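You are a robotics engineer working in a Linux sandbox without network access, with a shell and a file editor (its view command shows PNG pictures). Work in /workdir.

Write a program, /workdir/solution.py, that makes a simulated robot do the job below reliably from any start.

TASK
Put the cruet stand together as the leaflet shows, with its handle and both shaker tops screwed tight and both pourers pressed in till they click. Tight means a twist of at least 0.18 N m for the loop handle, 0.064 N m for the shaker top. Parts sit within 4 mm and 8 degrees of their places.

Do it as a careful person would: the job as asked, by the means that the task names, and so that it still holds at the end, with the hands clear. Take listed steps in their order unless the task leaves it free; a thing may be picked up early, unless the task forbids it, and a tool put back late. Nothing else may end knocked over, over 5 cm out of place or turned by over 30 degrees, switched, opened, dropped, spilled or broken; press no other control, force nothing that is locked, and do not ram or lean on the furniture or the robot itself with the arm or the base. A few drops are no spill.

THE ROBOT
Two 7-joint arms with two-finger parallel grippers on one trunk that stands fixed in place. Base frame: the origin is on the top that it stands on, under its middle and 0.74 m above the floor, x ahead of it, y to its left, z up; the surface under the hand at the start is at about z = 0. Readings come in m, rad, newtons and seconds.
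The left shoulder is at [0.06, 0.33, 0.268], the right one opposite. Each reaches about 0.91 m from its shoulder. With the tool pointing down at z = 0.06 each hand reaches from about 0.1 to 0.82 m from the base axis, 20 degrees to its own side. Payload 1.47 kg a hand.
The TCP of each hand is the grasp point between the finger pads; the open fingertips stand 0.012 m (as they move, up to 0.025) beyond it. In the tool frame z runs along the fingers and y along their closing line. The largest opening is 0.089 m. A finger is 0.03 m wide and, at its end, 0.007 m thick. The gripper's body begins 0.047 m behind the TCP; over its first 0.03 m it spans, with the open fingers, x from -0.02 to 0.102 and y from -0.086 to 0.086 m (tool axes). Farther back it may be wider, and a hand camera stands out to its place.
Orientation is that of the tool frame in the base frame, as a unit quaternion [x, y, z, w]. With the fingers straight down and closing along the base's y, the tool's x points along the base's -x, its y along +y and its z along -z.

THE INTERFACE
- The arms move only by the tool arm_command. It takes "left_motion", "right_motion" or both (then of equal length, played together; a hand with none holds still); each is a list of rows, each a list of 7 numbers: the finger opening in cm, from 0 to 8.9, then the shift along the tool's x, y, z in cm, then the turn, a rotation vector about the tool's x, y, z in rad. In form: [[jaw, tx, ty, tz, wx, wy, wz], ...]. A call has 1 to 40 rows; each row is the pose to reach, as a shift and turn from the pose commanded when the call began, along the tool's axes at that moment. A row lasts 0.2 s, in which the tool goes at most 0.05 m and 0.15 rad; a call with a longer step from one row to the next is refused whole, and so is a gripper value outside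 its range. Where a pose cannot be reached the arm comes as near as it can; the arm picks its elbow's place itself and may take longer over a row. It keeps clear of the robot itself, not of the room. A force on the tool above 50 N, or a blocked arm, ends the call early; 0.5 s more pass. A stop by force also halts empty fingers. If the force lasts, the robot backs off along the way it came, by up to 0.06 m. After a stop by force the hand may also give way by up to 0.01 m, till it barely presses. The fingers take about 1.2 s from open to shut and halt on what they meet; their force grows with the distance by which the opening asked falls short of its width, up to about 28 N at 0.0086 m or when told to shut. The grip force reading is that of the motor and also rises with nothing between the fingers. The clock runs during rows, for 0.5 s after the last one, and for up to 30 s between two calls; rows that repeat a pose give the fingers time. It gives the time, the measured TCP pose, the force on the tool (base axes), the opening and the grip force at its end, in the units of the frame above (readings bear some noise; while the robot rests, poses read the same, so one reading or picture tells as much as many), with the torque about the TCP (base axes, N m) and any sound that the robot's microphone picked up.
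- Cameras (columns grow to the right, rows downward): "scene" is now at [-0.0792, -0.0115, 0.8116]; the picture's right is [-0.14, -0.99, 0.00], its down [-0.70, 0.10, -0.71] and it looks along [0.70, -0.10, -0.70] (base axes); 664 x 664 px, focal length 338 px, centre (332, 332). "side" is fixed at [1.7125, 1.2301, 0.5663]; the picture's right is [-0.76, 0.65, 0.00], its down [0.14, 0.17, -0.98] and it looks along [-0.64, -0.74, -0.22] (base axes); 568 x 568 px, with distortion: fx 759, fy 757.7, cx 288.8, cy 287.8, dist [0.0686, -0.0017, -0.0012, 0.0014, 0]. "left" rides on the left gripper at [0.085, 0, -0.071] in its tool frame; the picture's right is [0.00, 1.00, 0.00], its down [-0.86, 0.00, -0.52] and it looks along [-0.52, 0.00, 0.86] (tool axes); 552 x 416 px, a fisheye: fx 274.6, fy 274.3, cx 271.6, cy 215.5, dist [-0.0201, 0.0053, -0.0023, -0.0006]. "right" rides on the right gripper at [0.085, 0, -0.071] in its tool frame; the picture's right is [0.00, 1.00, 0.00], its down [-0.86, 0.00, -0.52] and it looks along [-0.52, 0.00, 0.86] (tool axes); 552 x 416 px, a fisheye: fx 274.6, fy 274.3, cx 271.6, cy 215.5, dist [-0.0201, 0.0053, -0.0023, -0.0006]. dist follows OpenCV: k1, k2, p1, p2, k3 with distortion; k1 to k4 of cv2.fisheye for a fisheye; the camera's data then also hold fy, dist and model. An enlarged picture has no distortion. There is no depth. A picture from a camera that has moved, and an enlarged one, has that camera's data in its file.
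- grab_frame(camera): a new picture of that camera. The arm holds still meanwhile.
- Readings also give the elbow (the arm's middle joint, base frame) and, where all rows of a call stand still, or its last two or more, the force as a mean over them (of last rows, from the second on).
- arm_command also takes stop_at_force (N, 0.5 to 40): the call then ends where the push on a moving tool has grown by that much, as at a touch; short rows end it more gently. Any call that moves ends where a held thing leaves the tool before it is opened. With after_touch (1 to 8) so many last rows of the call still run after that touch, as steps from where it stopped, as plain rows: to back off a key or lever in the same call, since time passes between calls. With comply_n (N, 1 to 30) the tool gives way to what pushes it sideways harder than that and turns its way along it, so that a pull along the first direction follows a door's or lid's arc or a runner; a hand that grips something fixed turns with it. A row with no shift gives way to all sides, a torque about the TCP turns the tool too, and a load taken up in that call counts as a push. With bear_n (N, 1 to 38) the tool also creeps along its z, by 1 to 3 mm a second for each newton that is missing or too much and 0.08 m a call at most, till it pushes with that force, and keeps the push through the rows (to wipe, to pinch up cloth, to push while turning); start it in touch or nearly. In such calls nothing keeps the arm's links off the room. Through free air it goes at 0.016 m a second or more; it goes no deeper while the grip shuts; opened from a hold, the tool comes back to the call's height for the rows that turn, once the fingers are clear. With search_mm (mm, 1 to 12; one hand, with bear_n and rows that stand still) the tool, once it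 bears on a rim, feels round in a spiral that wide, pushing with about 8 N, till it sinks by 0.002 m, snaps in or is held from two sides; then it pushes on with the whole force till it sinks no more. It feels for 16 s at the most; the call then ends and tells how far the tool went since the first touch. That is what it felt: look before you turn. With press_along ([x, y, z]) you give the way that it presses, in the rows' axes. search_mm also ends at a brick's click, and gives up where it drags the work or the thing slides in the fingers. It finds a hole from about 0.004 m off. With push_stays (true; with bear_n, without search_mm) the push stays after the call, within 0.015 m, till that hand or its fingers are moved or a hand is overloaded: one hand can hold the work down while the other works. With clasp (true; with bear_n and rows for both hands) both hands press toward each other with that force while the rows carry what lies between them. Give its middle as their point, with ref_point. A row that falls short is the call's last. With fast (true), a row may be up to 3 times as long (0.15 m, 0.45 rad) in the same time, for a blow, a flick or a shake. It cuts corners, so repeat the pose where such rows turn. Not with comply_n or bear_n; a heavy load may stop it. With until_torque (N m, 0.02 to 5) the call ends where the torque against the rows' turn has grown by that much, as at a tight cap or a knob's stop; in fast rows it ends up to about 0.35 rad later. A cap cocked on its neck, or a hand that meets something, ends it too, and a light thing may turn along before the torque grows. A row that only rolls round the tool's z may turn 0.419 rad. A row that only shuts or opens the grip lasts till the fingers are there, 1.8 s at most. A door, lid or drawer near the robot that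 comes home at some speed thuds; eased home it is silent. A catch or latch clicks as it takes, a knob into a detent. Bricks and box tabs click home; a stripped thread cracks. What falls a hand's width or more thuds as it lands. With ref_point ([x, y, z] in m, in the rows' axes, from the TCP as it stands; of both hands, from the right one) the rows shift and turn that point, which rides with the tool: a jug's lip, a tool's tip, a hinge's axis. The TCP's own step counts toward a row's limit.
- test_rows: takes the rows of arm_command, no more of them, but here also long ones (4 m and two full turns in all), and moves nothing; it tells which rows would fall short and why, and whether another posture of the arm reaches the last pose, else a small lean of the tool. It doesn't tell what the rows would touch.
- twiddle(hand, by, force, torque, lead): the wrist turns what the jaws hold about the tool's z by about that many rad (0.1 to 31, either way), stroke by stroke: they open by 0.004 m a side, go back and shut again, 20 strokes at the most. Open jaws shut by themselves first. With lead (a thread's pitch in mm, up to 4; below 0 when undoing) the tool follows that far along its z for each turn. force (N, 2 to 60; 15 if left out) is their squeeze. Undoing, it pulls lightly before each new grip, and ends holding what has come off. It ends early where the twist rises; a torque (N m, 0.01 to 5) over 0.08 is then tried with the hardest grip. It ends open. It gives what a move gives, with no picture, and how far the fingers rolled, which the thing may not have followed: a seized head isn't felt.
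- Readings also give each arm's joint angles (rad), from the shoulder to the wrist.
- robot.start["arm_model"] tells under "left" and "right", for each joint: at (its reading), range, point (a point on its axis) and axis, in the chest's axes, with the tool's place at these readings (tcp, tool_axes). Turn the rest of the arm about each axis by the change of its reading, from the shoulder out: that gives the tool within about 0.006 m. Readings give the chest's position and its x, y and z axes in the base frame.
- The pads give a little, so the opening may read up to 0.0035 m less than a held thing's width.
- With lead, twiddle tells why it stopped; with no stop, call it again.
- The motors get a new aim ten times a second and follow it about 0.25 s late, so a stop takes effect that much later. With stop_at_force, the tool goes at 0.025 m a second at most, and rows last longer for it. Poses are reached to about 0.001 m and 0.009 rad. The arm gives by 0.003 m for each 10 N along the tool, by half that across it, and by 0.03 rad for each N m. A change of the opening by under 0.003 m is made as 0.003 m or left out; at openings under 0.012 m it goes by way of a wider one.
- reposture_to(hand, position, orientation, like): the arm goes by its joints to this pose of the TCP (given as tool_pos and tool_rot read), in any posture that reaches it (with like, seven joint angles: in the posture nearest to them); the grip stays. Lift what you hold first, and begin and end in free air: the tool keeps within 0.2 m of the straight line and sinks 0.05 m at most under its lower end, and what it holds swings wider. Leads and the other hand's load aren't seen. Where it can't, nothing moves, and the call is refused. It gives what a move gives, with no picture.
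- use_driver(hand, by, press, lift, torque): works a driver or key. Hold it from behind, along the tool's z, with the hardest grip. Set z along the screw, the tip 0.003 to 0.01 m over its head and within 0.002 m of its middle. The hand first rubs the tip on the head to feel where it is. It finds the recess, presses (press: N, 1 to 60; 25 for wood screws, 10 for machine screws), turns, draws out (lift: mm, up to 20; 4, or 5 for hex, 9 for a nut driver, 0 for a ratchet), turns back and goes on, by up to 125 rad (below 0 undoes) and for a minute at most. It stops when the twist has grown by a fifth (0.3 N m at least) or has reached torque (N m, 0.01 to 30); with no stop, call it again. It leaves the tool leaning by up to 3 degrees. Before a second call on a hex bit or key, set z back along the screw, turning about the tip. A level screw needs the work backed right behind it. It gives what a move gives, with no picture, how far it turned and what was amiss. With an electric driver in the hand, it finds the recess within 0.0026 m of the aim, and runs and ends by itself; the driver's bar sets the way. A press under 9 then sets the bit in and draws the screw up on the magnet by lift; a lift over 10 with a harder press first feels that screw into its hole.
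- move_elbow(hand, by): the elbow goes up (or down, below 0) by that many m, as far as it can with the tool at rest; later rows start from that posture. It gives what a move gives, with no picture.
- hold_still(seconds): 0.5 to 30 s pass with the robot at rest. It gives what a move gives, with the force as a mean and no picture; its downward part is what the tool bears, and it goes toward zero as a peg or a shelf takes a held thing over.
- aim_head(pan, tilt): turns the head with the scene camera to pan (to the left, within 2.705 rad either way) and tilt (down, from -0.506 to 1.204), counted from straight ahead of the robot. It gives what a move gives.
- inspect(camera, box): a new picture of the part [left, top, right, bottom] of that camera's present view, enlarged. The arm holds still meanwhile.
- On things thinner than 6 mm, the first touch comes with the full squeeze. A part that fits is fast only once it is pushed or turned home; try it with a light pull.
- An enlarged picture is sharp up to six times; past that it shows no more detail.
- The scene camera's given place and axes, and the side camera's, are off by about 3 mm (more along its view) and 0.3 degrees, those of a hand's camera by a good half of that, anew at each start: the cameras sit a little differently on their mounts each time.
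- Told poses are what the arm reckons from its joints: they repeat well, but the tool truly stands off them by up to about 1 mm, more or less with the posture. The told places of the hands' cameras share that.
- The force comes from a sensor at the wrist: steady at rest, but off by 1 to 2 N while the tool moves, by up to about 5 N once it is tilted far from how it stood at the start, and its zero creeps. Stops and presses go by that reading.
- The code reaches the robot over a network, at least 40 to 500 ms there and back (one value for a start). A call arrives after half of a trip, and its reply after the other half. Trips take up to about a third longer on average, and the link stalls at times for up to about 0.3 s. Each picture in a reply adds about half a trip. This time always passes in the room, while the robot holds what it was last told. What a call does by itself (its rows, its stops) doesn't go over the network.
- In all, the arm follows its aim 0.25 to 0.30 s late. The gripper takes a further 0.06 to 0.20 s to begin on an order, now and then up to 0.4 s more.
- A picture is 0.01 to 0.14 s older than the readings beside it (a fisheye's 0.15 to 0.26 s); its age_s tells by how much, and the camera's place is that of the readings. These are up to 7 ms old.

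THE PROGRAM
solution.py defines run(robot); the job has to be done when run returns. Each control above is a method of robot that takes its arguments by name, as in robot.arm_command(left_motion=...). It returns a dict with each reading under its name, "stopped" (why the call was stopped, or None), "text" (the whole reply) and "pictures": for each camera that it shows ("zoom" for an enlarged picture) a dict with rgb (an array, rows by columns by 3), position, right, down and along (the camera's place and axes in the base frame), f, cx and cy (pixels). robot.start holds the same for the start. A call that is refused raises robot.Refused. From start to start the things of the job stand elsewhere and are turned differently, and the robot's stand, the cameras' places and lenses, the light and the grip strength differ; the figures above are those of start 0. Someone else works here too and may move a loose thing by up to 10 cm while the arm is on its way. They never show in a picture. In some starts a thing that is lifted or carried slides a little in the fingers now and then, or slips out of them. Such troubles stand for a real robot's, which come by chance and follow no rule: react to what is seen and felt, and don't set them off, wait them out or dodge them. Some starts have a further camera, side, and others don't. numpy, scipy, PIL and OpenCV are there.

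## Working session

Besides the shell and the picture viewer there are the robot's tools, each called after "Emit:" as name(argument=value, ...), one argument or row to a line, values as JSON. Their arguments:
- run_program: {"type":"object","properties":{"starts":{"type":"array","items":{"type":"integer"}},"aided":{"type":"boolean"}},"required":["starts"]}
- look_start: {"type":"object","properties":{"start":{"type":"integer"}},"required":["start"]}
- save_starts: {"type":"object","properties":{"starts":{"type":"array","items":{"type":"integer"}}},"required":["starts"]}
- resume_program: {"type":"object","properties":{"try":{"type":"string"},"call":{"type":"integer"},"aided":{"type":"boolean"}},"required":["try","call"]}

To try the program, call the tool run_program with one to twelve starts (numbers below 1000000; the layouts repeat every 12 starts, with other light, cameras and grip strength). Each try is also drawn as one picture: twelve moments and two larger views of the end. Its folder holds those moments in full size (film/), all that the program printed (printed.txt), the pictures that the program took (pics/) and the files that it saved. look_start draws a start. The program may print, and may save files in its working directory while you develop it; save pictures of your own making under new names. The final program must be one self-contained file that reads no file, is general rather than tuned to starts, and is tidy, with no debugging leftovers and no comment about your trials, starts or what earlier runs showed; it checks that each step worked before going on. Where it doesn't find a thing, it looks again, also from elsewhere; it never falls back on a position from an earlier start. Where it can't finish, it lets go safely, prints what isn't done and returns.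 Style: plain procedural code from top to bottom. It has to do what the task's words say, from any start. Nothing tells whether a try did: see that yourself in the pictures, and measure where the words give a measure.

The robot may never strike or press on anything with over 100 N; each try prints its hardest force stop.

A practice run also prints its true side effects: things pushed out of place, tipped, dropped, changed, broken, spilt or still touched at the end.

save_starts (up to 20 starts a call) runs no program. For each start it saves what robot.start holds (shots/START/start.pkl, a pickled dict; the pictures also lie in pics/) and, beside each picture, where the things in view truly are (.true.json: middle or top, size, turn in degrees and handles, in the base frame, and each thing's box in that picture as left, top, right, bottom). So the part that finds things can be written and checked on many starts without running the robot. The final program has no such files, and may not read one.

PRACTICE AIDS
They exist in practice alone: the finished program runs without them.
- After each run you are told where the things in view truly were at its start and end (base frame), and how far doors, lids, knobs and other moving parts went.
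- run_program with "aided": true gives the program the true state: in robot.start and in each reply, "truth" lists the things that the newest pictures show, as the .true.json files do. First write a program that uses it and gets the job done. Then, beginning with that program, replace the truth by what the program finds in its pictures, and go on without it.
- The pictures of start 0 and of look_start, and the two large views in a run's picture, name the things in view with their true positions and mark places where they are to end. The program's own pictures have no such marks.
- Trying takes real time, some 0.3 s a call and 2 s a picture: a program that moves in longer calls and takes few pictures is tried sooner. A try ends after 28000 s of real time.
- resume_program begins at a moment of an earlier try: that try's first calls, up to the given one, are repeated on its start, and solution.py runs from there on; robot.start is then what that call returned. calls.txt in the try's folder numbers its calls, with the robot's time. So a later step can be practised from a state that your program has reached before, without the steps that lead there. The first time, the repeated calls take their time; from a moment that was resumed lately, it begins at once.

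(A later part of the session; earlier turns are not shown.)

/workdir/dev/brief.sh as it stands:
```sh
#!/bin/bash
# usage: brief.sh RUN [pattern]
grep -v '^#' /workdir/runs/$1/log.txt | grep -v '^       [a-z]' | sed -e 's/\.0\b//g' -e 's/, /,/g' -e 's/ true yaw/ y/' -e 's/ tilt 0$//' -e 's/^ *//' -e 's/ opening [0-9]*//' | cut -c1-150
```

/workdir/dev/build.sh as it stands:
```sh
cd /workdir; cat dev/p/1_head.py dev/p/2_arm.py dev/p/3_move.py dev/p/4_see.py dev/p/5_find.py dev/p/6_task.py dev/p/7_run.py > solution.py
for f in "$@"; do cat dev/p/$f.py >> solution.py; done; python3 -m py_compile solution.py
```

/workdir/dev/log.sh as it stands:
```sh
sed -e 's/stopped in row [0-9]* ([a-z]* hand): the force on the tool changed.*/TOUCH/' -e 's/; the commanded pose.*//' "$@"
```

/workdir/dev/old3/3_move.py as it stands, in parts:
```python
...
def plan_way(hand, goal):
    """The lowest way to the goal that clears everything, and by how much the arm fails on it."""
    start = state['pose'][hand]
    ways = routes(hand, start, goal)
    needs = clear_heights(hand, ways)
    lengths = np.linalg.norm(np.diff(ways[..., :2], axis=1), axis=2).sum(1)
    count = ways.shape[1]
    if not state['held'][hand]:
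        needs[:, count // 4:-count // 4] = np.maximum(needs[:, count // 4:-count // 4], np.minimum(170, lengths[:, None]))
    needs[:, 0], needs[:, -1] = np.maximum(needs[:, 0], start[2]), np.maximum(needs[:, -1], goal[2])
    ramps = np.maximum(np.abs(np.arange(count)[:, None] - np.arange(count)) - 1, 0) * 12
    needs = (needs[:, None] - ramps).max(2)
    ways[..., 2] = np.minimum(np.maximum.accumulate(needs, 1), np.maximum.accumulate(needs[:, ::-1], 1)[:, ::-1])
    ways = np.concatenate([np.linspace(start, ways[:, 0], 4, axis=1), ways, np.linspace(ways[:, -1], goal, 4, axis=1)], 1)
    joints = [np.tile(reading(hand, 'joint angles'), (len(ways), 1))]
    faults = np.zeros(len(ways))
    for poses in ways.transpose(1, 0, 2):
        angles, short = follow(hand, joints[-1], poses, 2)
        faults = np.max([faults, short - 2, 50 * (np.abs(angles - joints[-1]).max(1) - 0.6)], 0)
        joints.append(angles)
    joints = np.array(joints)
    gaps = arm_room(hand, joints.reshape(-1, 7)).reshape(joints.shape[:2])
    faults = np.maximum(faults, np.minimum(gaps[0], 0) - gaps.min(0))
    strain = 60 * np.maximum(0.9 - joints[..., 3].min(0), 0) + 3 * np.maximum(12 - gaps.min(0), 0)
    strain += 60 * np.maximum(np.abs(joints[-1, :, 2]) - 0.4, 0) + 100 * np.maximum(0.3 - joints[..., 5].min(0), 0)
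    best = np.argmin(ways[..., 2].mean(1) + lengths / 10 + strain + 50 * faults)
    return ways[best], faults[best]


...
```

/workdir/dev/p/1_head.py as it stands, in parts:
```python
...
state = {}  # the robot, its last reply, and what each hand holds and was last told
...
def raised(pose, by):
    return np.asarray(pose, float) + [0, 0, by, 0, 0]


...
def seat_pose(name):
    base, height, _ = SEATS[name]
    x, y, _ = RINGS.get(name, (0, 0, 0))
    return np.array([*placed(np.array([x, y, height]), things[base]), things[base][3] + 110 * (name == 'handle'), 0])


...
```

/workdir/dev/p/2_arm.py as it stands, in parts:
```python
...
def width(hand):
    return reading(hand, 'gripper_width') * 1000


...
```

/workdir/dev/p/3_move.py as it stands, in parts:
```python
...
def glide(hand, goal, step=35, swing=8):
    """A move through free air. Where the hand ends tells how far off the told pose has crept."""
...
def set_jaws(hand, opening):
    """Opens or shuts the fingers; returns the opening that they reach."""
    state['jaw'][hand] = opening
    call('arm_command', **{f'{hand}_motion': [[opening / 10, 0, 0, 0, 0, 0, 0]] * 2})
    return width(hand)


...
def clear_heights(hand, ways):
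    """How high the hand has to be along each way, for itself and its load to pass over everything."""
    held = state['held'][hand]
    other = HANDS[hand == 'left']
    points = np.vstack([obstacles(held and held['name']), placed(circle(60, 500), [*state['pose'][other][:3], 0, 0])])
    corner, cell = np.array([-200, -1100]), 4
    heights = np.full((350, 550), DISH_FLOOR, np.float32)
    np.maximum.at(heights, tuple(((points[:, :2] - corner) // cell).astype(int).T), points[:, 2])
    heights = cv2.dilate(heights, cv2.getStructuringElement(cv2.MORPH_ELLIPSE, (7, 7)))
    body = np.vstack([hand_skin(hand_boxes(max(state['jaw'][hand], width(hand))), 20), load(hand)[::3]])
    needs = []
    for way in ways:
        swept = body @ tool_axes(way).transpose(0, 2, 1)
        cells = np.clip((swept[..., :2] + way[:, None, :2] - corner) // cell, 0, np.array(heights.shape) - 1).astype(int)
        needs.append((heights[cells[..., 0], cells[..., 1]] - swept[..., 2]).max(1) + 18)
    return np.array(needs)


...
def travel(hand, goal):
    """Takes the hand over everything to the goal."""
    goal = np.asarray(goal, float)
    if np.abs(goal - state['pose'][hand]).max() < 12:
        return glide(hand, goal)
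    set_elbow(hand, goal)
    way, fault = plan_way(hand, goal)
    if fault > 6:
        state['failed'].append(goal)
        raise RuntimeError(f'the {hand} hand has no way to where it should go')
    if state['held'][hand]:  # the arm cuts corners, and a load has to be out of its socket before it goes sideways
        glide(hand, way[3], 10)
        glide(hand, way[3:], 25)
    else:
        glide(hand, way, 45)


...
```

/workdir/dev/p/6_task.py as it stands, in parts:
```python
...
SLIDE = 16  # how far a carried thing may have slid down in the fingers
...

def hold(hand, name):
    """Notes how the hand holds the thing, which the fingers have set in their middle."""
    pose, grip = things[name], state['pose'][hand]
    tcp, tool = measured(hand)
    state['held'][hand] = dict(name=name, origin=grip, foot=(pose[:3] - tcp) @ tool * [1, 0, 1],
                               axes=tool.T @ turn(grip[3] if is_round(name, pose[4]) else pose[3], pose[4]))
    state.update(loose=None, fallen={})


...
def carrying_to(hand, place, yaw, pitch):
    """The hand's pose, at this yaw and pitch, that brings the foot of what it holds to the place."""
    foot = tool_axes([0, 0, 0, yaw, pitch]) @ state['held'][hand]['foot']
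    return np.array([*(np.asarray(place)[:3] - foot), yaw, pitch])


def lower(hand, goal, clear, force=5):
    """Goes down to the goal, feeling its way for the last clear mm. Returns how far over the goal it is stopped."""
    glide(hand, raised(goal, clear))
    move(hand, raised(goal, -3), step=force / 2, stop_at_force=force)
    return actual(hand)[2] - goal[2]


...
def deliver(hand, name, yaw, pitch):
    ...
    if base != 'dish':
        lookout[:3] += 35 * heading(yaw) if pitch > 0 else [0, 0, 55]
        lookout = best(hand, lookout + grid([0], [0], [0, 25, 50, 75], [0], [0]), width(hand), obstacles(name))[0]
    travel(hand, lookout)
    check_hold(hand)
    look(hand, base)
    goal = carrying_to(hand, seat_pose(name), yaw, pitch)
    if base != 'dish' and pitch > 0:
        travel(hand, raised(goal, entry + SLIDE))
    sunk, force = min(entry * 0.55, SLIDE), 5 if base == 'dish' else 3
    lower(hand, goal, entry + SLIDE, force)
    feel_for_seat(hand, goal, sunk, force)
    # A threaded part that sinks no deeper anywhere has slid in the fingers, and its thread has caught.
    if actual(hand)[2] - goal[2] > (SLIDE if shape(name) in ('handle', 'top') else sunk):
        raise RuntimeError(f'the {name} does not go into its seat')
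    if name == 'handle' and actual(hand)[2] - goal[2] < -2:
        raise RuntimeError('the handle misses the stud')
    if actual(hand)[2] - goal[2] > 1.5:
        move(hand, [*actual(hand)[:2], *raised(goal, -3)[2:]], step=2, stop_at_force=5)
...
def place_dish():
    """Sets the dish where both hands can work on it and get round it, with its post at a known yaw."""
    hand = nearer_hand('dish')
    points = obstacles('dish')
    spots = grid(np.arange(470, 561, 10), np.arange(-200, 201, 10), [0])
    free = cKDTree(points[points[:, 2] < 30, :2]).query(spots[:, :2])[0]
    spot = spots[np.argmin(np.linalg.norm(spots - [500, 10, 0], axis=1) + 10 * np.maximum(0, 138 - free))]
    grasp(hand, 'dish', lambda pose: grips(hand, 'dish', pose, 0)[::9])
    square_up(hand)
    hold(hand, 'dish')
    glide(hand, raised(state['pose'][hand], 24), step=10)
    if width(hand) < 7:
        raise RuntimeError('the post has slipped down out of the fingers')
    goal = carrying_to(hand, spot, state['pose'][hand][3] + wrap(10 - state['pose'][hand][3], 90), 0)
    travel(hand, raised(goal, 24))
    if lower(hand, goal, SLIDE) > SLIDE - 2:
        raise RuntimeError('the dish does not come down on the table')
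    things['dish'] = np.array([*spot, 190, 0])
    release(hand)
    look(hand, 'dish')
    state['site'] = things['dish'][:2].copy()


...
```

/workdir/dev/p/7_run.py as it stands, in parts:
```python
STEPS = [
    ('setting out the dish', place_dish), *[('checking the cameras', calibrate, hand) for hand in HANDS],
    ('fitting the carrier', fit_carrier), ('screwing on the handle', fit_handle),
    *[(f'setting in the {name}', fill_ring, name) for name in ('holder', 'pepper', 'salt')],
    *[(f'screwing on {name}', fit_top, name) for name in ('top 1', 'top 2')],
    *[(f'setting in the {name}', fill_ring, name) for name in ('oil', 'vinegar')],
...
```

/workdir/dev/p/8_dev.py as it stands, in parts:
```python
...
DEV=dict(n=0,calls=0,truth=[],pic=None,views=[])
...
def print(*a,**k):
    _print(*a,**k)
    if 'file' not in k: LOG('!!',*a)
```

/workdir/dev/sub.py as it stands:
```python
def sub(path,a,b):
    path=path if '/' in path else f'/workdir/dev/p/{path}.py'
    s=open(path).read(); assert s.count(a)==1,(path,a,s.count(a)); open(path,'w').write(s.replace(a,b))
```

```bash
cd /workdir; python3 - <<'E'
exec(open('/workdir/dev/sub.py').read())
sub('3_move', """    if state['held'][hand]:  # the arm cuts corners, and a load has to be out of its socket before it goes sideways
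        glide(hand, way[3], 10)
        glide(hand, way[3:], 25)
    else:
        glide(hand, way, 45)
""", """    if not state['held'][hand]:
        return glide(hand, way, 45)
    before = width(hand)
    glide(hand, way[3], 10)  # the arm cuts corners, and a load has to be up before it goes sideways
    if width(hand) < before - 2:
        raise RuntimeError(f'the {state["held"][hand]["name"]} has slipped down in the fingers')
    glide(hand, way[3:], 25)
""")
sub('3_move', """    needs = []
    for way in ways:""", """    # These parts can slide far down in the fingers and still be held.
    margin = {'handle': 45, 'carrier': 24, 'dish': 24}.get(held and held['name'], 18)
    needs = []
    for way in ways:""")
sub('3_move', "swept[..., 2]).max(1) + 18)", "swept[..., 2]).max(1) + margin)")
sub('6_task', """    glide(hand, raised(state['pose'][hand], 24), step=10)
    if width(hand) < 7:
        raise RuntimeError('the post has slipped down out of the fingers')
""", "")
sub('6_task', """    hold(hand, name)
    lookout = carrying_to(hand, raised(seat_pose(name), entry + 24), yaw, pitch)""", """    clear = entry + 24
    hold(hand, name)
    lookout = carrying_to(hand, raised(seat_pose(name), clear), yaw, pitch)""")
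sub('6_task', "        travel(hand, raised(goal, entry + SLIDE))", "        travel(hand, raised(goal, clear))")
sub('6_task', "    lower(hand, goal, entry + SLIDE, force)", "    lower(hand, goal, clear, force)")
E
cat > dev/p/9_exp.py <<'E'

# ---- practice: the handle slides in the fingers at its first lift
_hold=hold
def hold(hand,name):
    if name!='handle' or DEV.get('slid'): return _hold(hand,name)
    DEV['slid']=by=[10,20,20,28][int(abs(state['robot'].start['left_tool_pos'][0]*1e4))%4]
    grip=state['pose'][hand].copy(); set_jaws(hand,14); glide(hand,raised(grip,by),10); set_jaws(hand,0); _hold(hand,name)
    state['held'][hand]['foot'][2]-=by; state['held'][hand]['origin']=grip; print('SLID by',by)
del STEPS[5:]
E
bash dev/build.sh 8_dev 9_exp
```

```text
(no output)
```

Emit:
run_program(
  starts=[103,118,119,108,109],
  aided=true,
)

```text
start 103: the program ran to its end; ended at 539 s after 267 calls; force stops 0; side effects: none; picture: runs/056_start103/film.png
truly, at the start (base frame, m): cruet stand dish middle [0.516, 0.134, 0.044], turned 83.0 degrees; ring carrier middle [0.42, -0.179, 0.038], turned 88.0 degrees; oil cruet middle [0.577, -0.13, 0.059], turned 88.0 degrees; vinegar cruet middle [0.397, 0.355, 0.059], turned 90.0 degrees; salt shaker middle [0.497, 0.355, 0.035], turned 90.0 degrees; pepper shaker middle [0.573, -0.21, 0.035], turned 88.0 degrees; toothpick holder middle [0.587, 0.35, 0.038], turned 90.0 degrees; loop handle middle [0.511, -0.283, 0.052], turned 88.0 degrees; pourer middle [0.411, 0.452, 0.016], turned -83.0 degrees; pourer middle [0.496, 0.588, 0.012], turned 29.0 degrees; shaker top middle [0.535, 0.417, 0.013], turned -179.0 degrees; shaker top middle [0.472, 0.435, 0.013], turned 14.0 degrees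; right cruet tray middle [0.497, 0.425, 0.008], turned 90.0 degrees; cruet leaflet middle [0.176, -0.006, 0.133], turned 93.0 degrees; left cruet tray middle [0.474, -0.201, 0.01], turned 88.0 degrees
truly, at the end (base frame, m): cruet stand dish middle [0.499, 0.078, 0.044], turned 99.0 degrees; ring carrier middle [0.498, 0.086, 0.04], turned -171.0 degrees; oil cruet middle [0.577, -0.13, 0.059], turned 88.0 degrees; vinegar cruet middle [0.397, 0.355, 0.059], turned 90.0 degrees; salt shaker middle [0.497, 0.355, 0.035], turned 90.0 degrees; pepper shaker middle [0.573, -0.21, 0.035], turned 88.0 degrees; toothpick holder middle [0.587, 0.35, 0.038], turned 90.0 degrees; loop handle middle [0.499, 0.078, 0.122], turned -4.0 degrees; pourer middle [0.411, 0.452, 0.016], turned -83.0 degrees; pourer middle [0.496, 0.588, 0.012], turned 29.0 degrees; shaker top middle [0.535, 0.417, 0.013], turned -179.0 degrees; shaker top middle [0.472, 0.435, 0.013], turned 14.0 degrees; right cruet tray middle [0.497, 0.425, 0.008], turned 90.0 degrees; red staff t-shirt middle [0.463, 0.737, 0.044], its own corners (two of the hem, then the upper outer ends) [[0.472, 0.642, 0.005], [0.444, 0.747, 0.002], [0.592, 0.656, 0.012], [0.403, 0.667, 0.001]], the middle of its top edge [0.495, 0.848, 0.005], 12% lying open; left cruet tray middle [0.474, -0.201, 0.01], turned 88.0 degrees
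SLID by 10
The cruet stand is together.

start 118: the program ran to its end; ended at 675 s after 422 calls; force stops 0; side effects: none; picture: runs/056_start118/film.png
truly, at the start (base frame, m): cruet stand dish middle [0.637, -0.096, 0.044], turned 179.0 degrees; ring carrier middle [0.498, -0.452, 0.038], turned 80.0 degrees; oil cruet middle [0.659, -0.424, 0.059], turned 80.0 degrees; vinegar cruet middle [0.456, 0.109, 0.059], turned 87.0 degrees; salt shaker middle [0.556, 0.105, 0.035], turned 87.0 degrees; pepper shaker middle [0.646, -0.502, 0.035], turned 80.0 degrees; toothpick holder middle [0.646, 0.095, 0.038], turned 87.0 degrees; loop handle middle [0.574, -0.566, 0.052], turned 80.0 degrees; pourer middle [0.459, 0.224, 0.016], turned -68.0 degrees; pourer middle [0.51, 0.162, 0.016], turned 151.0 degrees; shaker top middle [0.583, 0.154, 0.013], turned 40.0 degrees; shaker top middle [0.664, 0.191, 0.013], turned 177.0 degrees; cruet leaflet middle [0.232, -0.117, 0.133], turned 92.0 degrees; right cruet tray middle [0.56, 0.175, 0.008], turned 87.0 degrees; red staff t-shirt middle [0.512, 0.487, 0.044], its own corners (two of the hem, then the upper outer ends) [[0.521, 0.393, 0.005], [0.493, 0.497, 0.002], [0.642, 0.406, 0.012], [0.453, 0.417, 0.001]], the middle of its top edge [0.545, 0.598, 0.005], 12% lying open
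truly, at the end (base frame, m): cruet stand dish middle [0.481, -0.092, 0.044], turned -170.0 degrees; ring carrier middle [0.48, -0.084, 0.04], turned -169.0 degrees; oil cruet middle [0.659, -0.424, 0.059], turned 80.0 degrees; vinegar cruet middle [0.456, 0.109, 0.059], turned 87.0 degrees; salt shaker middle [0.556, 0.105, 0.035], turned 87.0 degrees; pepper shaker middle [0.646, -0.503, 0.035], turned 80.0 degrees; toothpick holder middle [0.646, 0.095, 0.038], turned 87.0 degrees; loop handle middle [0.481, -0.092, 0.122], turned -168.0 degrees; pourer middle [0.459, 0.224, 0.016], turned -68.0 degrees; pourer middle [0.51, 0.162, 0.016], turned 151.0 degrees; shaker top middle [0.583, 0.154, 0.013], turned 40.0 degrees; shaker top middle [0.664, 0.191, 0.013], turned 177.0 degrees; red staff t-shirt middle [0.512, 0.487, 0.044], its own corners (two of the hem, then the upper outer ends) [[0.521, 0.393, 0.005], [0.493, 0.497, 0.002], [0.642, 0.406, 0.012], [0.453, 0.417, 0.001]], the middle of its top edge [0.545, 0.598, 0.005], 12% lying open; left cruet tray middle [0.548, -0.481, 0.01], turned 80.0 degrees
Mishap: the dish has slipped down in the fingers.
SLID by 20
Mishap: the handle does not go into its seat.
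The cruet stand is together.

start 119: the program ran to its end; ended at 675 s after 361 calls; force stops 0; side effects: none; picture: runs/056_start119/film.png
truly, at the start (base frame, m): cruet stand dish middle [0.524, -0.066, 0.044], turned 64.0 degrees; ring carrier middle [0.431, -0.323, 0.038], turned 92.0 degrees; oil cruet middle [0.583, -0.263, 0.059], turned 92.0 degrees; vinegar cruet middle [0.397, 0.255, 0.059], turned 90.0 degrees; salt shaker middle [0.497, 0.255, 0.035], turned 90.0 degrees; pepper shaker middle [0.586, -0.343, 0.035], turned 92.0 degrees; toothpick holder middle [0.587, 0.25, 0.038], turned 90.0 degrees; loop handle middle [0.528, -0.42, 0.052], turned 92.0 degrees; pourer middle [0.514, 0.468, 0.014], turned 93.0 degrees; pourer middle [0.442, 0.425, 0.016], turned -75.0 degrees; shaker top middle [0.478, 0.334, 0.013], turned 153.0 degrees; shaker top middle [0.401, 0.365, 0.013], turned -43.0 degrees; cruet leaflet middle [0.164, 0.015, 0.133], turned 88.0 degrees; right cruet tray middle [0.497, 0.325, 0.008], turned 90.0 degrees
truly, at the end (base frame, m): cruet stand dish middle [0.498, 0.007, 0.044], turned 101.0 degrees; ring carrier middle [0.496, 0.015, 0.04], turned -169.0 degrees; oil cruet middle [0.583, -0.263, 0.059], turned 92.0 degrees; vinegar cruet middle [0.397, 0.255, 0.059], turned 90.0 degrees; salt shaker middle [0.497, 0.255, 0.035], turned 90.0 degrees; pepper shaker middle [0.586, -0.343, 0.035], turned 92.0 degrees; toothpick holder middle [0.587, 0.25, 0.038], turned 90.0 degrees; loop handle middle [0.498, 0.007, 0.122], turned -166.0 degrees; pourer middle [0.514, 0.468, 0.014], turned 93.0 degrees; pourer middle [0.442, 0.425, 0.016], turned -75.0 degrees; shaker top middle [0.478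, 0.334, 0.013], turned 153.0 degrees; shaker top middle [0.401, 0.365, 0.013], turned -43.0 degrees; red staff t-shirt middle [0.463, 0.637, 0.044], its own corners (two of the hem, then the upper outer ends) [[0.472, 0.542, 0.005], [0.444, 0.647, 0.002], [0.592, 0.556, 0.012], [0.403, 0.567, 0.001]], the middle of its top edge [0.495, 0.748, 0.005], 12% lying open; left cruet tray middle [0.486, -0.341, 0.01], turned 92.0 degrees; right cruet tray middle [0.497, 0.325, 0.008], turned 90.0 degrees
SLID by 28
Mishap: the handle does not go into its seat.
The cruet stand is together.

start 108: the program ran to its end; ended at 945 s after 763 calls; force stops 0; side effects: none; picture: runs/056_start108/film.png
truly, at the start (base frame, m): cruet stand dish middle [0.567, -0.19, 0.044], turned -154.0 degrees; ring carrier middle [0.497, -0.463, 0.038], turned 78.0 degrees; oil cruet middle [0.66, -0.442, 0.059], turned 78.0 degrees; vinegar cruet middle [0.447, 0.105, 0.059], turned 90.0 degrees; salt shaker middle [0.547, 0.105, 0.035], turned 90.0 degrees; pepper shaker middle [0.643, -0.52, 0.035], turned 78.0 degrees; toothpick holder middle [0.637, 0.1, 0.038], turned 90.0 degrees; loop handle middle [0.568, -0.581, 0.052], turned 78.0 degrees; pourer middle [0.484, 0.172, 0.016], turned -130.0 degrees; pourer middle [0.447, 0.282, 0.016], turned -134.0 degrees; shaker top middle [0.542, 0.334, 0.009], turned -163.0 degrees; shaker top middle [0.647, 0.332, 0.009], turned 12.0 degrees; right cruet tray middle [0.547, 0.175, 0.008], turned 90.0 degrees; cruet leaflet middle [0.222, -0.08, 0.133], turned 88.0 degrees; red staff t-shirt middle [0.512, 0.487, 0.044], its own corners (two of the hem, then the upper outer ends) [[0.521, 0.393, 0.005], [0.493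, 0.497, 0.002], [0.642, 0.406, 0.012], [0.453, 0.417, 0.001]], the middle of its top edge [0.545, 0.598, 0.005], 12% lying open
truly, at the end (base frame, m): cruet stand dish middle [0.498, -0.103, 0.044], turned -169.0 degrees; ring carrier middle [0.497, -0.095, 0.04], turned -169.0 degrees; oil cruet middle [0.665, -0.438, 0.059], turned 78.0 degrees; vinegar cruet middle [0.447, 0.105, 0.059], turned 90.0 degrees; salt shaker middle [0.547, 0.105, 0.035], turned 90.0 degrees; pepper shaker middle [0.648, -0.516, 0.035], turned 78.0 degrees; toothpick holder middle [0.637, 0.1, 0.038], turned 90.0 degrees; loop handle middle [0.512, -0.609, 0.017], turned -45.0 degrees; pourer middle [0.484, 0.172, 0.016], turned -130.0 degrees; pourer middle [0.447, 0.282, 0.016], turned -134.0 degrees; shaker top middle [0.542, 0.334, 0.009], turned -163.0 degrees; shaker top middle [0.647, 0.332, 0.009], turned 12.0 degrees; red staff t-shirt middle [0.512, 0.487, 0.044], its own corners (two of the hem, then the upper outer ends) [[0.521, 0.393, 0.005], [0.493, 0.497, 0.002], [0.642, 0.406, 0.012], [0.453, 0.417, 0.001]], the middle of its top edge [0.545, 0.598, 0.005], 12% lying open; left cruet tray middle [0.552, -0.49, 0.01], turned 78.0 degrees
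SLID by 20
Mishap: the handle does not go into its seat.
Mishap: the fingers did not get hold of the handle.
Mishap: the fingers did not get hold of the handle.
Mishap: the fingers did not get hold of the handle.
Mishap: the fingers did not get hold of the handle.
Mishap: the fingers did not get hold of the handle.
Mishap: the fingers did not get hold of the handle.
Mishap: there is no room to take the handle.
Mishap: there is no room to take the handle.
Mishap: there is no room to take the handle.
Mishap: there is no room to take the handle.
Mishap: there is no room to take the handle.
Not done: screwing on the handle.

start 109: the program ran to its end; ended at 627 s after 354 calls; force stops 1, the hardest at 50 N; side effects: none; picture: runs/056_start109/film.png
truly, at the start (base frame, m): cruet stand dish middle [0.516, 0.138, 0.044], turned 177.0 degrees; ring carrier middle [0.425, -0.17, 0.038], turned 99.0 degrees; oil cruet middle [0.569, -0.092, 0.059], turned 99.0 degrees; vinegar cruet middle [0.411, 0.348, 0.059], turned 90.0 degrees; salt shaker middle [0.511, 0.349, 0.035], turned 90.0 degrees; pepper shaker middle [0.581, -0.171, 0.035], turned 99.0 degrees; toothpick holder middle [0.601, 0.344, 0.038], turned 90.0 degrees; loop handle middle [0.533, -0.254, 0.052], turned 99.0 degrees; pourer middle [0.417, 0.42, 0.016], turned 71.0 degrees; pourer middle [0.606, 0.579, 0.012], turned 175.0 degrees; shaker top middle [0.495, 0.446, 0.013], turned 137.0 degrees; shaker top middle [0.565, 0.394, 0.013], turned 75.0 degrees; cruet leaflet middle [0.169, 0.005, 0.133], turned 89.0 degrees; left cruet tray middle [0.482, -0.181, 0.01], turned 99.0 degrees
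truly, at the end (base frame, m): cruet stand dish middle [0.497, 0.097, 0.044], turned -171.0 degrees; ring carrier middle [0.496, 0.105, 0.04], turned -170.0 degrees; oil cruet middle [0.569, -0.092, 0.059], turned 99.0 degrees; vinegar cruet middle [0.411, 0.348, 0.059], turned 90.0 degrees; salt shaker middle [0.511, 0.349, 0.035], turned 90.0 degrees; pepper shaker middle [0.596, -0.167, 0.035], turned 103.0 degrees; toothpick holder middle [0.601, 0.344, 0.038], turned 90.0 degrees; loop handle middle [0.497, 0.097, 0.122], turned -167.0 degrees; pourer middle [0.417, 0.42, 0.016], turned 71.0 degrees; pourer middle [0.606, 0.579, 0.012], turned 175.0 degrees; shaker top middle [0.495, 0.446, 0.013], turned 137.0 degrees; shaker top middle [0.565, 0.394, 0.013], turned 75.0 degrees; right cruet tray middle [0.511, 0.419, 0.008], turned 90.0 degrees; red staff t-shirt middle [0.463, 0.737, 0.044], its own corners (two of the hem, then the upper outer ends) [[0.472, 0.642, 0.005], [0.444, 0.747, 0.002], [0.592, 0.656, 0.012], [0.403, 0.667, 0.001]], the middle of its top edge [0.495, 0.848, 0.005], 12% lying open
SLID by 20
Mishap: the handle does not go into its seat.
The cruet stand is together.
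```

```bash
cd /workdir; c() { sed -e 's/ \[[-0-9., ]*\]\( stopped.*\)\?$/\1/' -e 's/stopped in row//' | cut -c1-135; }; for s in 108 109 118 119; do echo "--- $s"; awk '/SLID by/{a=1} a&&!/feel_for_seat/{print} a&&/set_jaws<let_go/{exit}' runs/056_start$s/log.txt | c;  done; grep -n "force on the tool\|above" runs/056_start109/log.txt | cut -c1-330
```

```text
--- 108
!! SLID by 20
#110 196 travel<deliver r [568.6, -580.6, 137.2, 75.0, -0.0] F[0.0, 0.1, -1.2] T0.0 w7.6
#111 202 travel<deliver r [498.4, -99.8, 188.6, -150.3, -0.0] F[0.1, 0.1, -1.3] T0.01 w7.6
   INHAND k023 handle shift [-0.0, -1.9, -0.0] rate 0.61 ERR [-1.4, 1.8, 19.6] true yaw -60 tilt 0
   LOOK k024 dish [499.3, -100.0, 0.0, -170.3, 0.0] rate 0.58 moved 0.3 ERR [0.3, -0.0, 0.0] true yaw -170 tilt 0
#114 204 lower<lower r [499.9, -102.4, 187.9, -150.3, -0.0] F[0.0, 0.0, -1.4] T0.0 w7.6
#115 206 lower<lower r [499.2, -99.8, 173.9, -149.8, 0.1] F[-0.2, 2.6, 0.0] T0.02 w7.6  8 (right hand): TOUCH
   LOWER short 19.9 aside
   FEEL calls 72
!! Mishap: the handle does not go into its seat.
#188 308 travel<let_go r [502.5, -104.8, 209.0, -149.7, 0.4] F[-0.4, 0.2, -1.4] T0.01 w7.9
#189 314 travel<let_go r [570.6, -582.6, 115.0, 74.9, -0.3] F[-2.4, 1.9, 15.2] T0.01 w7.6
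#190 315 travel<let_go r [571.6, -582.4, 114.6, 75.0, 0.2] F[-3.2, 1.4, 28.0] T0.01 w7.9
#191 316 let_go<attempt r [570.3, -583.3, 108.9, 75.0, 0.3] F[-0.4, 0.1, -1.4] T0.01 w7.6  3 (right hand): TOUCH
#192 318 set_jaws<let_go r [570.2, -583.5, 109.8, 75.0, 0.3] F[-0.5, 0.0, -0.2] T0.01 w40.0
--- 109
!! SLID by 20
#100 188 travel<deliver r [533.8, -253.7, 136.5, -84.2, -0.2] F[-0.3, -0.4, -0.9] T0.0 w7.7
#101 193 travel<deliver r [498.8, 100.2, 188.0, -150.0, 0.1] F[-0.2, -0.4, -1.1] T0.01 w7.7
   INHAND k023 handle shift [-0.0, -1.4, -0.0] rate 0.51 ERR [0.6, 1.5, 20.2] true yaw 120 tilt 1
   LOOK k024 dish [499.8, 100.1, 0.0, -169.7, 0.0] rate 0.53 moved 0.2 ERR [-0.2, -0.9, 0.0] true yaw -171 tilt 0
#104 194 lower<lower r [499.7, 98.8, 187.5, -150.0, 0.1] F[-0.4, -0.4, -0.5] T0.01 w7.7
#105 197 lower<lower r [500.2, 100.2, 173.5, -150.0, 0.1] F[0.9, 2.0, 0.1] T-0.01 w7.7  9 (right hand): TOUCH
   LOWER short 19.7 aside
   FEEL calls 74
!! Mishap: the handle does not go into its seat.
#180 308 travel<let_go r [502.4, 96.1, 209.1, -150.1, 0.5] F[-0.4, -0.2, -1.1] T0.0 w8.0
#181 312 travel<let_go r [538.5, -254.2, 118.5, -84.2, -0.1] F[-3.5, 0.5, 17.8] T0.0 w8.0
#182 314 travel<let_go r [534.6, -249.1, 107.2, -83.5, 0.2] F[-4.0, 5.1, 21.9] T0.01 w7.7
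#183 315 let_go<attempt r [534.6, -249.9, 107.6, -83.7, 0.3] F[-1.1, -0.9, 1.1] T-0.01 w7.7  2 (right hand): TOUCH
#184 316 set_jaws<let_go r [534.7, -249.7, 107.6, -83.7, 0.3] F[-0.3, -0.5, 0.1] T0.01 w40.0
--- 118
!! SLID by 20
#163 255 travel<deliver r [574.4, -566.3, 136.3, 78.3, 0.1] F[-0.1, -0.2, -1.2] T0.0 w7.4
#164 262 travel<deliver r [483.4, -89.7, 186.8, -149.7, 0.1] F[-0.1, -0.1, -0.9] T0.0 w7.4
   INHAND k026 handle shift [-0.0, -0.5, -0.0] rate 0.40 ERR [-0.1, 0.5, 20.1] true yaw -60 tilt 0
   LOOK k027 dish [482.1, -90.2, 0.0, -169.6, 0.0] rate 0.51 moved 0.2 ERR [0.1, -0.2, 0.0] true yaw -170 tilt 0
#167 263 lower<lower r [483.4, -89.8, 187.0, -149.7, 0.1] F[-0.2, -0.2, -1.0] T0.0 w7.4
#168 265 lower<lower r [482.7, -90.1, 172.9, -149.7, 0.2] F[0.2, 0.1, -2.1] T0.01 w7.4  8 (right hand): TOUCH
   LOWER short 19.2 aside
   FEEL calls 76
!! Mishap: the handle does not go into its seat.
#245 372 travel<let_go r [484.9, -93.7, 209.0, -149.3, 0.2] F[0.0, -0.1, -1.0] T0.0 w8.2
#246 378 travel<let_go r [578.2, -567.8, 114.1, 78.4, -0.5] F[-2.0, 1.5, 14.7] T0.0 w7.4
#247 379 travel<let_go r [578.2, -567.1, 114.3, 78.0, 0.2] F[-1.9, 2.4, 25.6] T0.01 w7.4
#248 380 let_go<attempt r [579.2, -568.3, 113.1, 78.0, 0.3] F[0.0, -0.1, -0.7] T0.0 w7.4  3 (right hand): TOUCH
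#249 382 set_jaws<let_go r [579.2, -568.4, 113.3, 78.0, 0.3] F[-0.4, -0.2, 0.3] T0.0 w40.6
--- 119
!! SLID by 28
#120 229 travel<deliver r [528.4, -418.2, 137.2, 89.8, 0.2] F[0.0, 0.8, -0.9] T0.0 w8.2
#121 235 travel<deliver r [498.1, 9.3, 186.5, -149.6, -0.1] F[-0.6, 0.2, -1.2] T0.0 w8.2
   INHAND k023 handle shift [0.0, -0.9, 0.0] rate 0.60 ERR [-1.5, 1.2, 28.8] true yaw -60 tilt 1
   LOOK k024 dish [497.7, 9.6, 0.0, -169.6, 0.0] rate 0.58 moved 0.4 ERR [-1.3, 0.6, 0.0] true yaw 100 tilt 0
#124 237 lower<lower r [497.8, 9.4, 187.5, -149.6, 0.0] F[-0.3, 0.5, -0.9] T0.0 w8.2
#125 239 lower<lower r [498.2, 9.6, 182.1, -149.5, 0.0] F[-0.5, 1.0, 0.7] T0.03 w8.2  5 (right hand): TOUCH
   LOWER short 28.4 aside
   FEEL calls 75
!! Mishap: the handle does not go into its seat.
#201 356 travel<let_go r [500.6, 6.2, 208.7, -149.7, 0.1] F[0.2, 1.0, -1.1] T0.01 w8.2
#202 362 travel<let_go r [536.0, -420.4, 120.4, 89.9, 0.1] F[-2.8, 1.2, 24.8] T0.01 w8.2
#203 363 travel<let_go r [530.5, -419.0, 107.1, 89.6, 0.2] F[-1.4, 0.1, 25.9] T0.0 w7.5
#204 364 let_go<attempt r [532.0, -419.0, 106.0, 89.6, 0.2] F[0.2, 1.3, -1.1] T0.01 w7.5  3 (right hand): TOUCH
#205 366 set_jaws<let_go r [531.0, -418.7, 106.2, 89.6, 0.2] F[0.1, 0.9, 0.4] T0.0 w40.1
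255:#234 389 roll_clear<take_lying r [563.4, -227.9, 43.8, -168.8, 0.2] F[-0.1, -0.3, 1.1] T0.0 w0.0 [0.5, 0.44, -0.31, 2.06, 0.21, 0.66, -0.14] stops so far: 1, the hardest at 50 N stopped in row 7 (right hand): the force on the tool passed its limit at 50 N (the readings are from after the stop)
```

```bash
cd /workdir; bash dev/brief.sh 056_start108 | awk '/SLID by/{a=1} a' | cut -c1-120 | head -60; grep "^       handle" runs/056_start108/log.txt | cut -c1-130
```

```text
!! SLID by 20
INHAND k023 handle shift [-0,-1.9,-0] rate 0.61 ERR [-1.4,1.8,19.6] y -60
LOOK k024 dish [499.3,-100,0,-170.3,0] rate 0.58 moved 0.3 ERR [0.3,-0,0] y -170
LOWER short 19.9 aside [-0.2,-2.2]
FEEL calls 72 [-0.4,3.3,20.3]
!! Mishap: the handle does not go into its seat.
search handle 0.84
SURVEY s025 missing [] 9 s
GRASP right [545.7,-622.9,50.3,-218.2,0] gap 8.5
LOOK k026 handle [543.2,-593.5,25.8,233.1,111.4] rate 0.75 moved 11.3 ERR [-7.7,0.8,-11.7] y 143 tilt 112
LOOK k027 handle [542.8,-591.4,25.8,234.9,111.4] rate 0.73 moved 2.2 ERR [-6.9,2.1,-11.7] y 143 tilt 112
LOOK k028 handle [527.4,-571.9,3.6,234.4,82.9] rate 0.63 moved 8.4 ERR [-6.3,3.4,-7.5] y -44 tilt 83
GRASP right [520.5,-581.6,25.3,-125.6,0] gap 6.7
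LOOK k029 handle [536.2,-584.5,0.1,226.9,78.8] rate 0.61 moved 15.4 ERR [-2,-4.8,-7.5] y -44 tilt 83
LOOK k030 handle [534.1,-582.8,-0.5,228.2,78] rate 0.70 moved 2.7 ERR [-3.2,-3.8,-7.5] y -44 tilt 83
!! Mishap: the fingers did not get hold of the handle.
SURVEY s031 missing [] 2 s
GRASP right [490.3,-629.7,41.2,-131.1,0] gap 3.1
LOOK k032 handle [534.3,-583.3,2.2,227.4,83.2] rate 0.74 moved 2.9 ERR [-3.9,-4.4,-9.2] y -44 tilt 83
LOOK k033 handle [534.8,-582.5,1.2,227.4,82.1] rate 0.77 moved 0.9 ERR [-3.4,-3.5,-9.2] y -44 tilt 83
!! Mishap: the fingers did not get hold of the handle.
SURVEY s034 missing [] 2 s
GRASP right [525.4,-604.5,41.9,-219.2,0] gap 0.7
LOOK k035 handle [533.5,-578.6,3.4,224.6,84.8] rate 0.76 moved 1.5 ERR [-6.5,1.8,-9.2] y -44 tilt 83
LOOK k036 handle [533.1,-578.3,2.1,225.8,83.2] rate 0.76 moved 0.6 ERR [-6.2,1.5,-9.2] y -44 tilt 83
!! Mishap: the fingers did not get hold of the handle.
search handle 0.81
SURVEY s037 missing [] 11 s
GRASP right [528.7,-583.8,44.2,-310.9,0] gap 6.2
LOOK k038 handle [531.8,-581.9,46.2,228.9,116.6] rate 0.67 moved 8.5 ERR [-2.4,-0.2,7.7] y -45 tilt 83
LOOK k039 handle [527,-587.6,54.3,228.8,127.5] rate 0.66 moved 7.4 ERR [-4.1,-2.2,8.1] y -45 tilt 83
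!! Mishap: the fingers did not get hold of the handle.
search handle 0.83
SURVEY s040 missing [] 11 s
GRASP right [493.6,-612.7,81.3,-139.1,0] gap 30.4
LOOK k041 handle [543.6,-569.4,22.5,229.7,66.4] rate 0.40 moved 14.9 ERR [9.2,11,24.7] y -45 tilt 83
LOOK k042 handle [545,-569.4,42.9,225.6,93] rate 0.42 moved 1.4 ERR [5.4,10.4,23.4] y -45 tilt 83
!! Mishap: the fingers did not get hold of the handle.
search handle 0.81
SURVEY s043 missing [] 12 s
GRASP right [525.4,-604,42.3,-218.6,0] gap 0.6
LOOK k044 handle [534.5,-579.4,3.3,224.1,84.4] rate 0.75 moved 1.2 ERR [-5.8,1.4,-9] y -45 tilt 83
LOOK k045 handle [534.5,-579,2.7,224.2,83.6] rate 0.77 moved 0.4 ERR [-5.7,1.8,-9] y -45 tilt 83
!! Mishap: the fingers did not get hold of the handle.
search handle 0.80
SURVEY s046 missing [] 11 s
GRASP right [446.7,-612.1,43.9,-130.9,0] gap 2
LOOK k047 handle [435.4,-591.5,5.2,318.9,86.6] rate 0.58 moved 2 ERR [-35.5,-10,-9] y -45 tilt 83
LOOK k048 handle [437.5,-588.7,8.6,315.9,90.8] rate 0.62 moved 3.5 ERR [-35,-9.1,-9] y -45 tilt 83
LOOK k049 handle [446.6,-580.9,6.7,303.8,88.5] rate 0.48 moved 6.3 ERR [-33.7,-7.8,-9] y -45 tilt 83
GRASP right [452.5,-605.8,41.4,-146.3,0] gap 0
LOOK k050 handle [443.7,-573.6,8,309.2,90] rate 0.71 moved 7.9 ERR [-33,2.2,-9] y -45 tilt 83
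!! Mishap: there is no room to take the handle.
SURVEY s051 missing [] 2 s
GRASP right [451.5,-604.1,41.7,-140.1,0] gap 0
LOOK k052 handle [442.6,-575.4,3.3,310.9,84.4] rate 0.75 moved 4.6 ERR [-33.1,1.5,-9] y -45 tilt 83
!! Mishap: there is no room to take the handle.
SURVEY s053 missing [] 2 s
GRASP right [451.8,-604,42.1,-140.6,0] gap 0.3
LOOK k054 handle [445.8,-572.8,4.2,307.7,85.5] rate 0.70 moved 7.3 ERR [-31.9,2.4,-9] y -45 tilt 83
       handle [569.2, -582.2, 4.0, 168.4, 0.0] ERR [1.2, -1.2, 0.0] true yaw 168 tilt 0
       handle [552.7, -599.6, 24.3, 231.8, 109.5] ERR [0.7, -5.1, -11.7] true yaw 143 tilt 112
       handle [531.8, -582.0, -13.4, 228.9, 62.2] ERR [-2.1, 0.0, -8.1] true yaw -44 tilt 83
       handle [533.6, -580.2, 8.1, 230.8, 90.4] ERR [-2.7, -3.4, -9.2] true yaw -44 tilt 83
       handle [536.5, -574.8, 23.9, 229.1, 90.0] ERR [-0.9, 2.9, 6.9] true yaw -45 tilt 83
       handle [532.4, -579.2, 10.1, 220.9, 45.8] ERR [0.4, 12.3, 26.6] true yaw -45 tilt 83
       handle [533.3, -579.6, 8.6, 231.4, 90.8] ERR [-2.7, -3.1, -9.0] true yaw -45 tilt 83
       handle [434.5, -589.7, 11.8, 319.1, 94.5] ERR [-36.3, -8.0, -9.0] true yaw -45 tilt 83
       handle [442.9, -580.0, 7.4, 309.9, 89.2] ERR [-33.2, -3.8, -9.0] true yaw -45 tilt 83
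       handle [443.5, -579.7, 8.3, 309.4, 90.4] ERR [-33.0, -3.8, -9.0] true yaw -45 tilt 83
       handle [442.6, -580.8, 9.2, 310.3, 91.5] ERR [-33.4, -4.4, -9.0] true yaw -45 tilt 83
       handle [437.8, -585.9, 8.4, 321.8, 90.8] ERR [-36.5, -6.6, -9.2] true yaw -45 tilt 83
```

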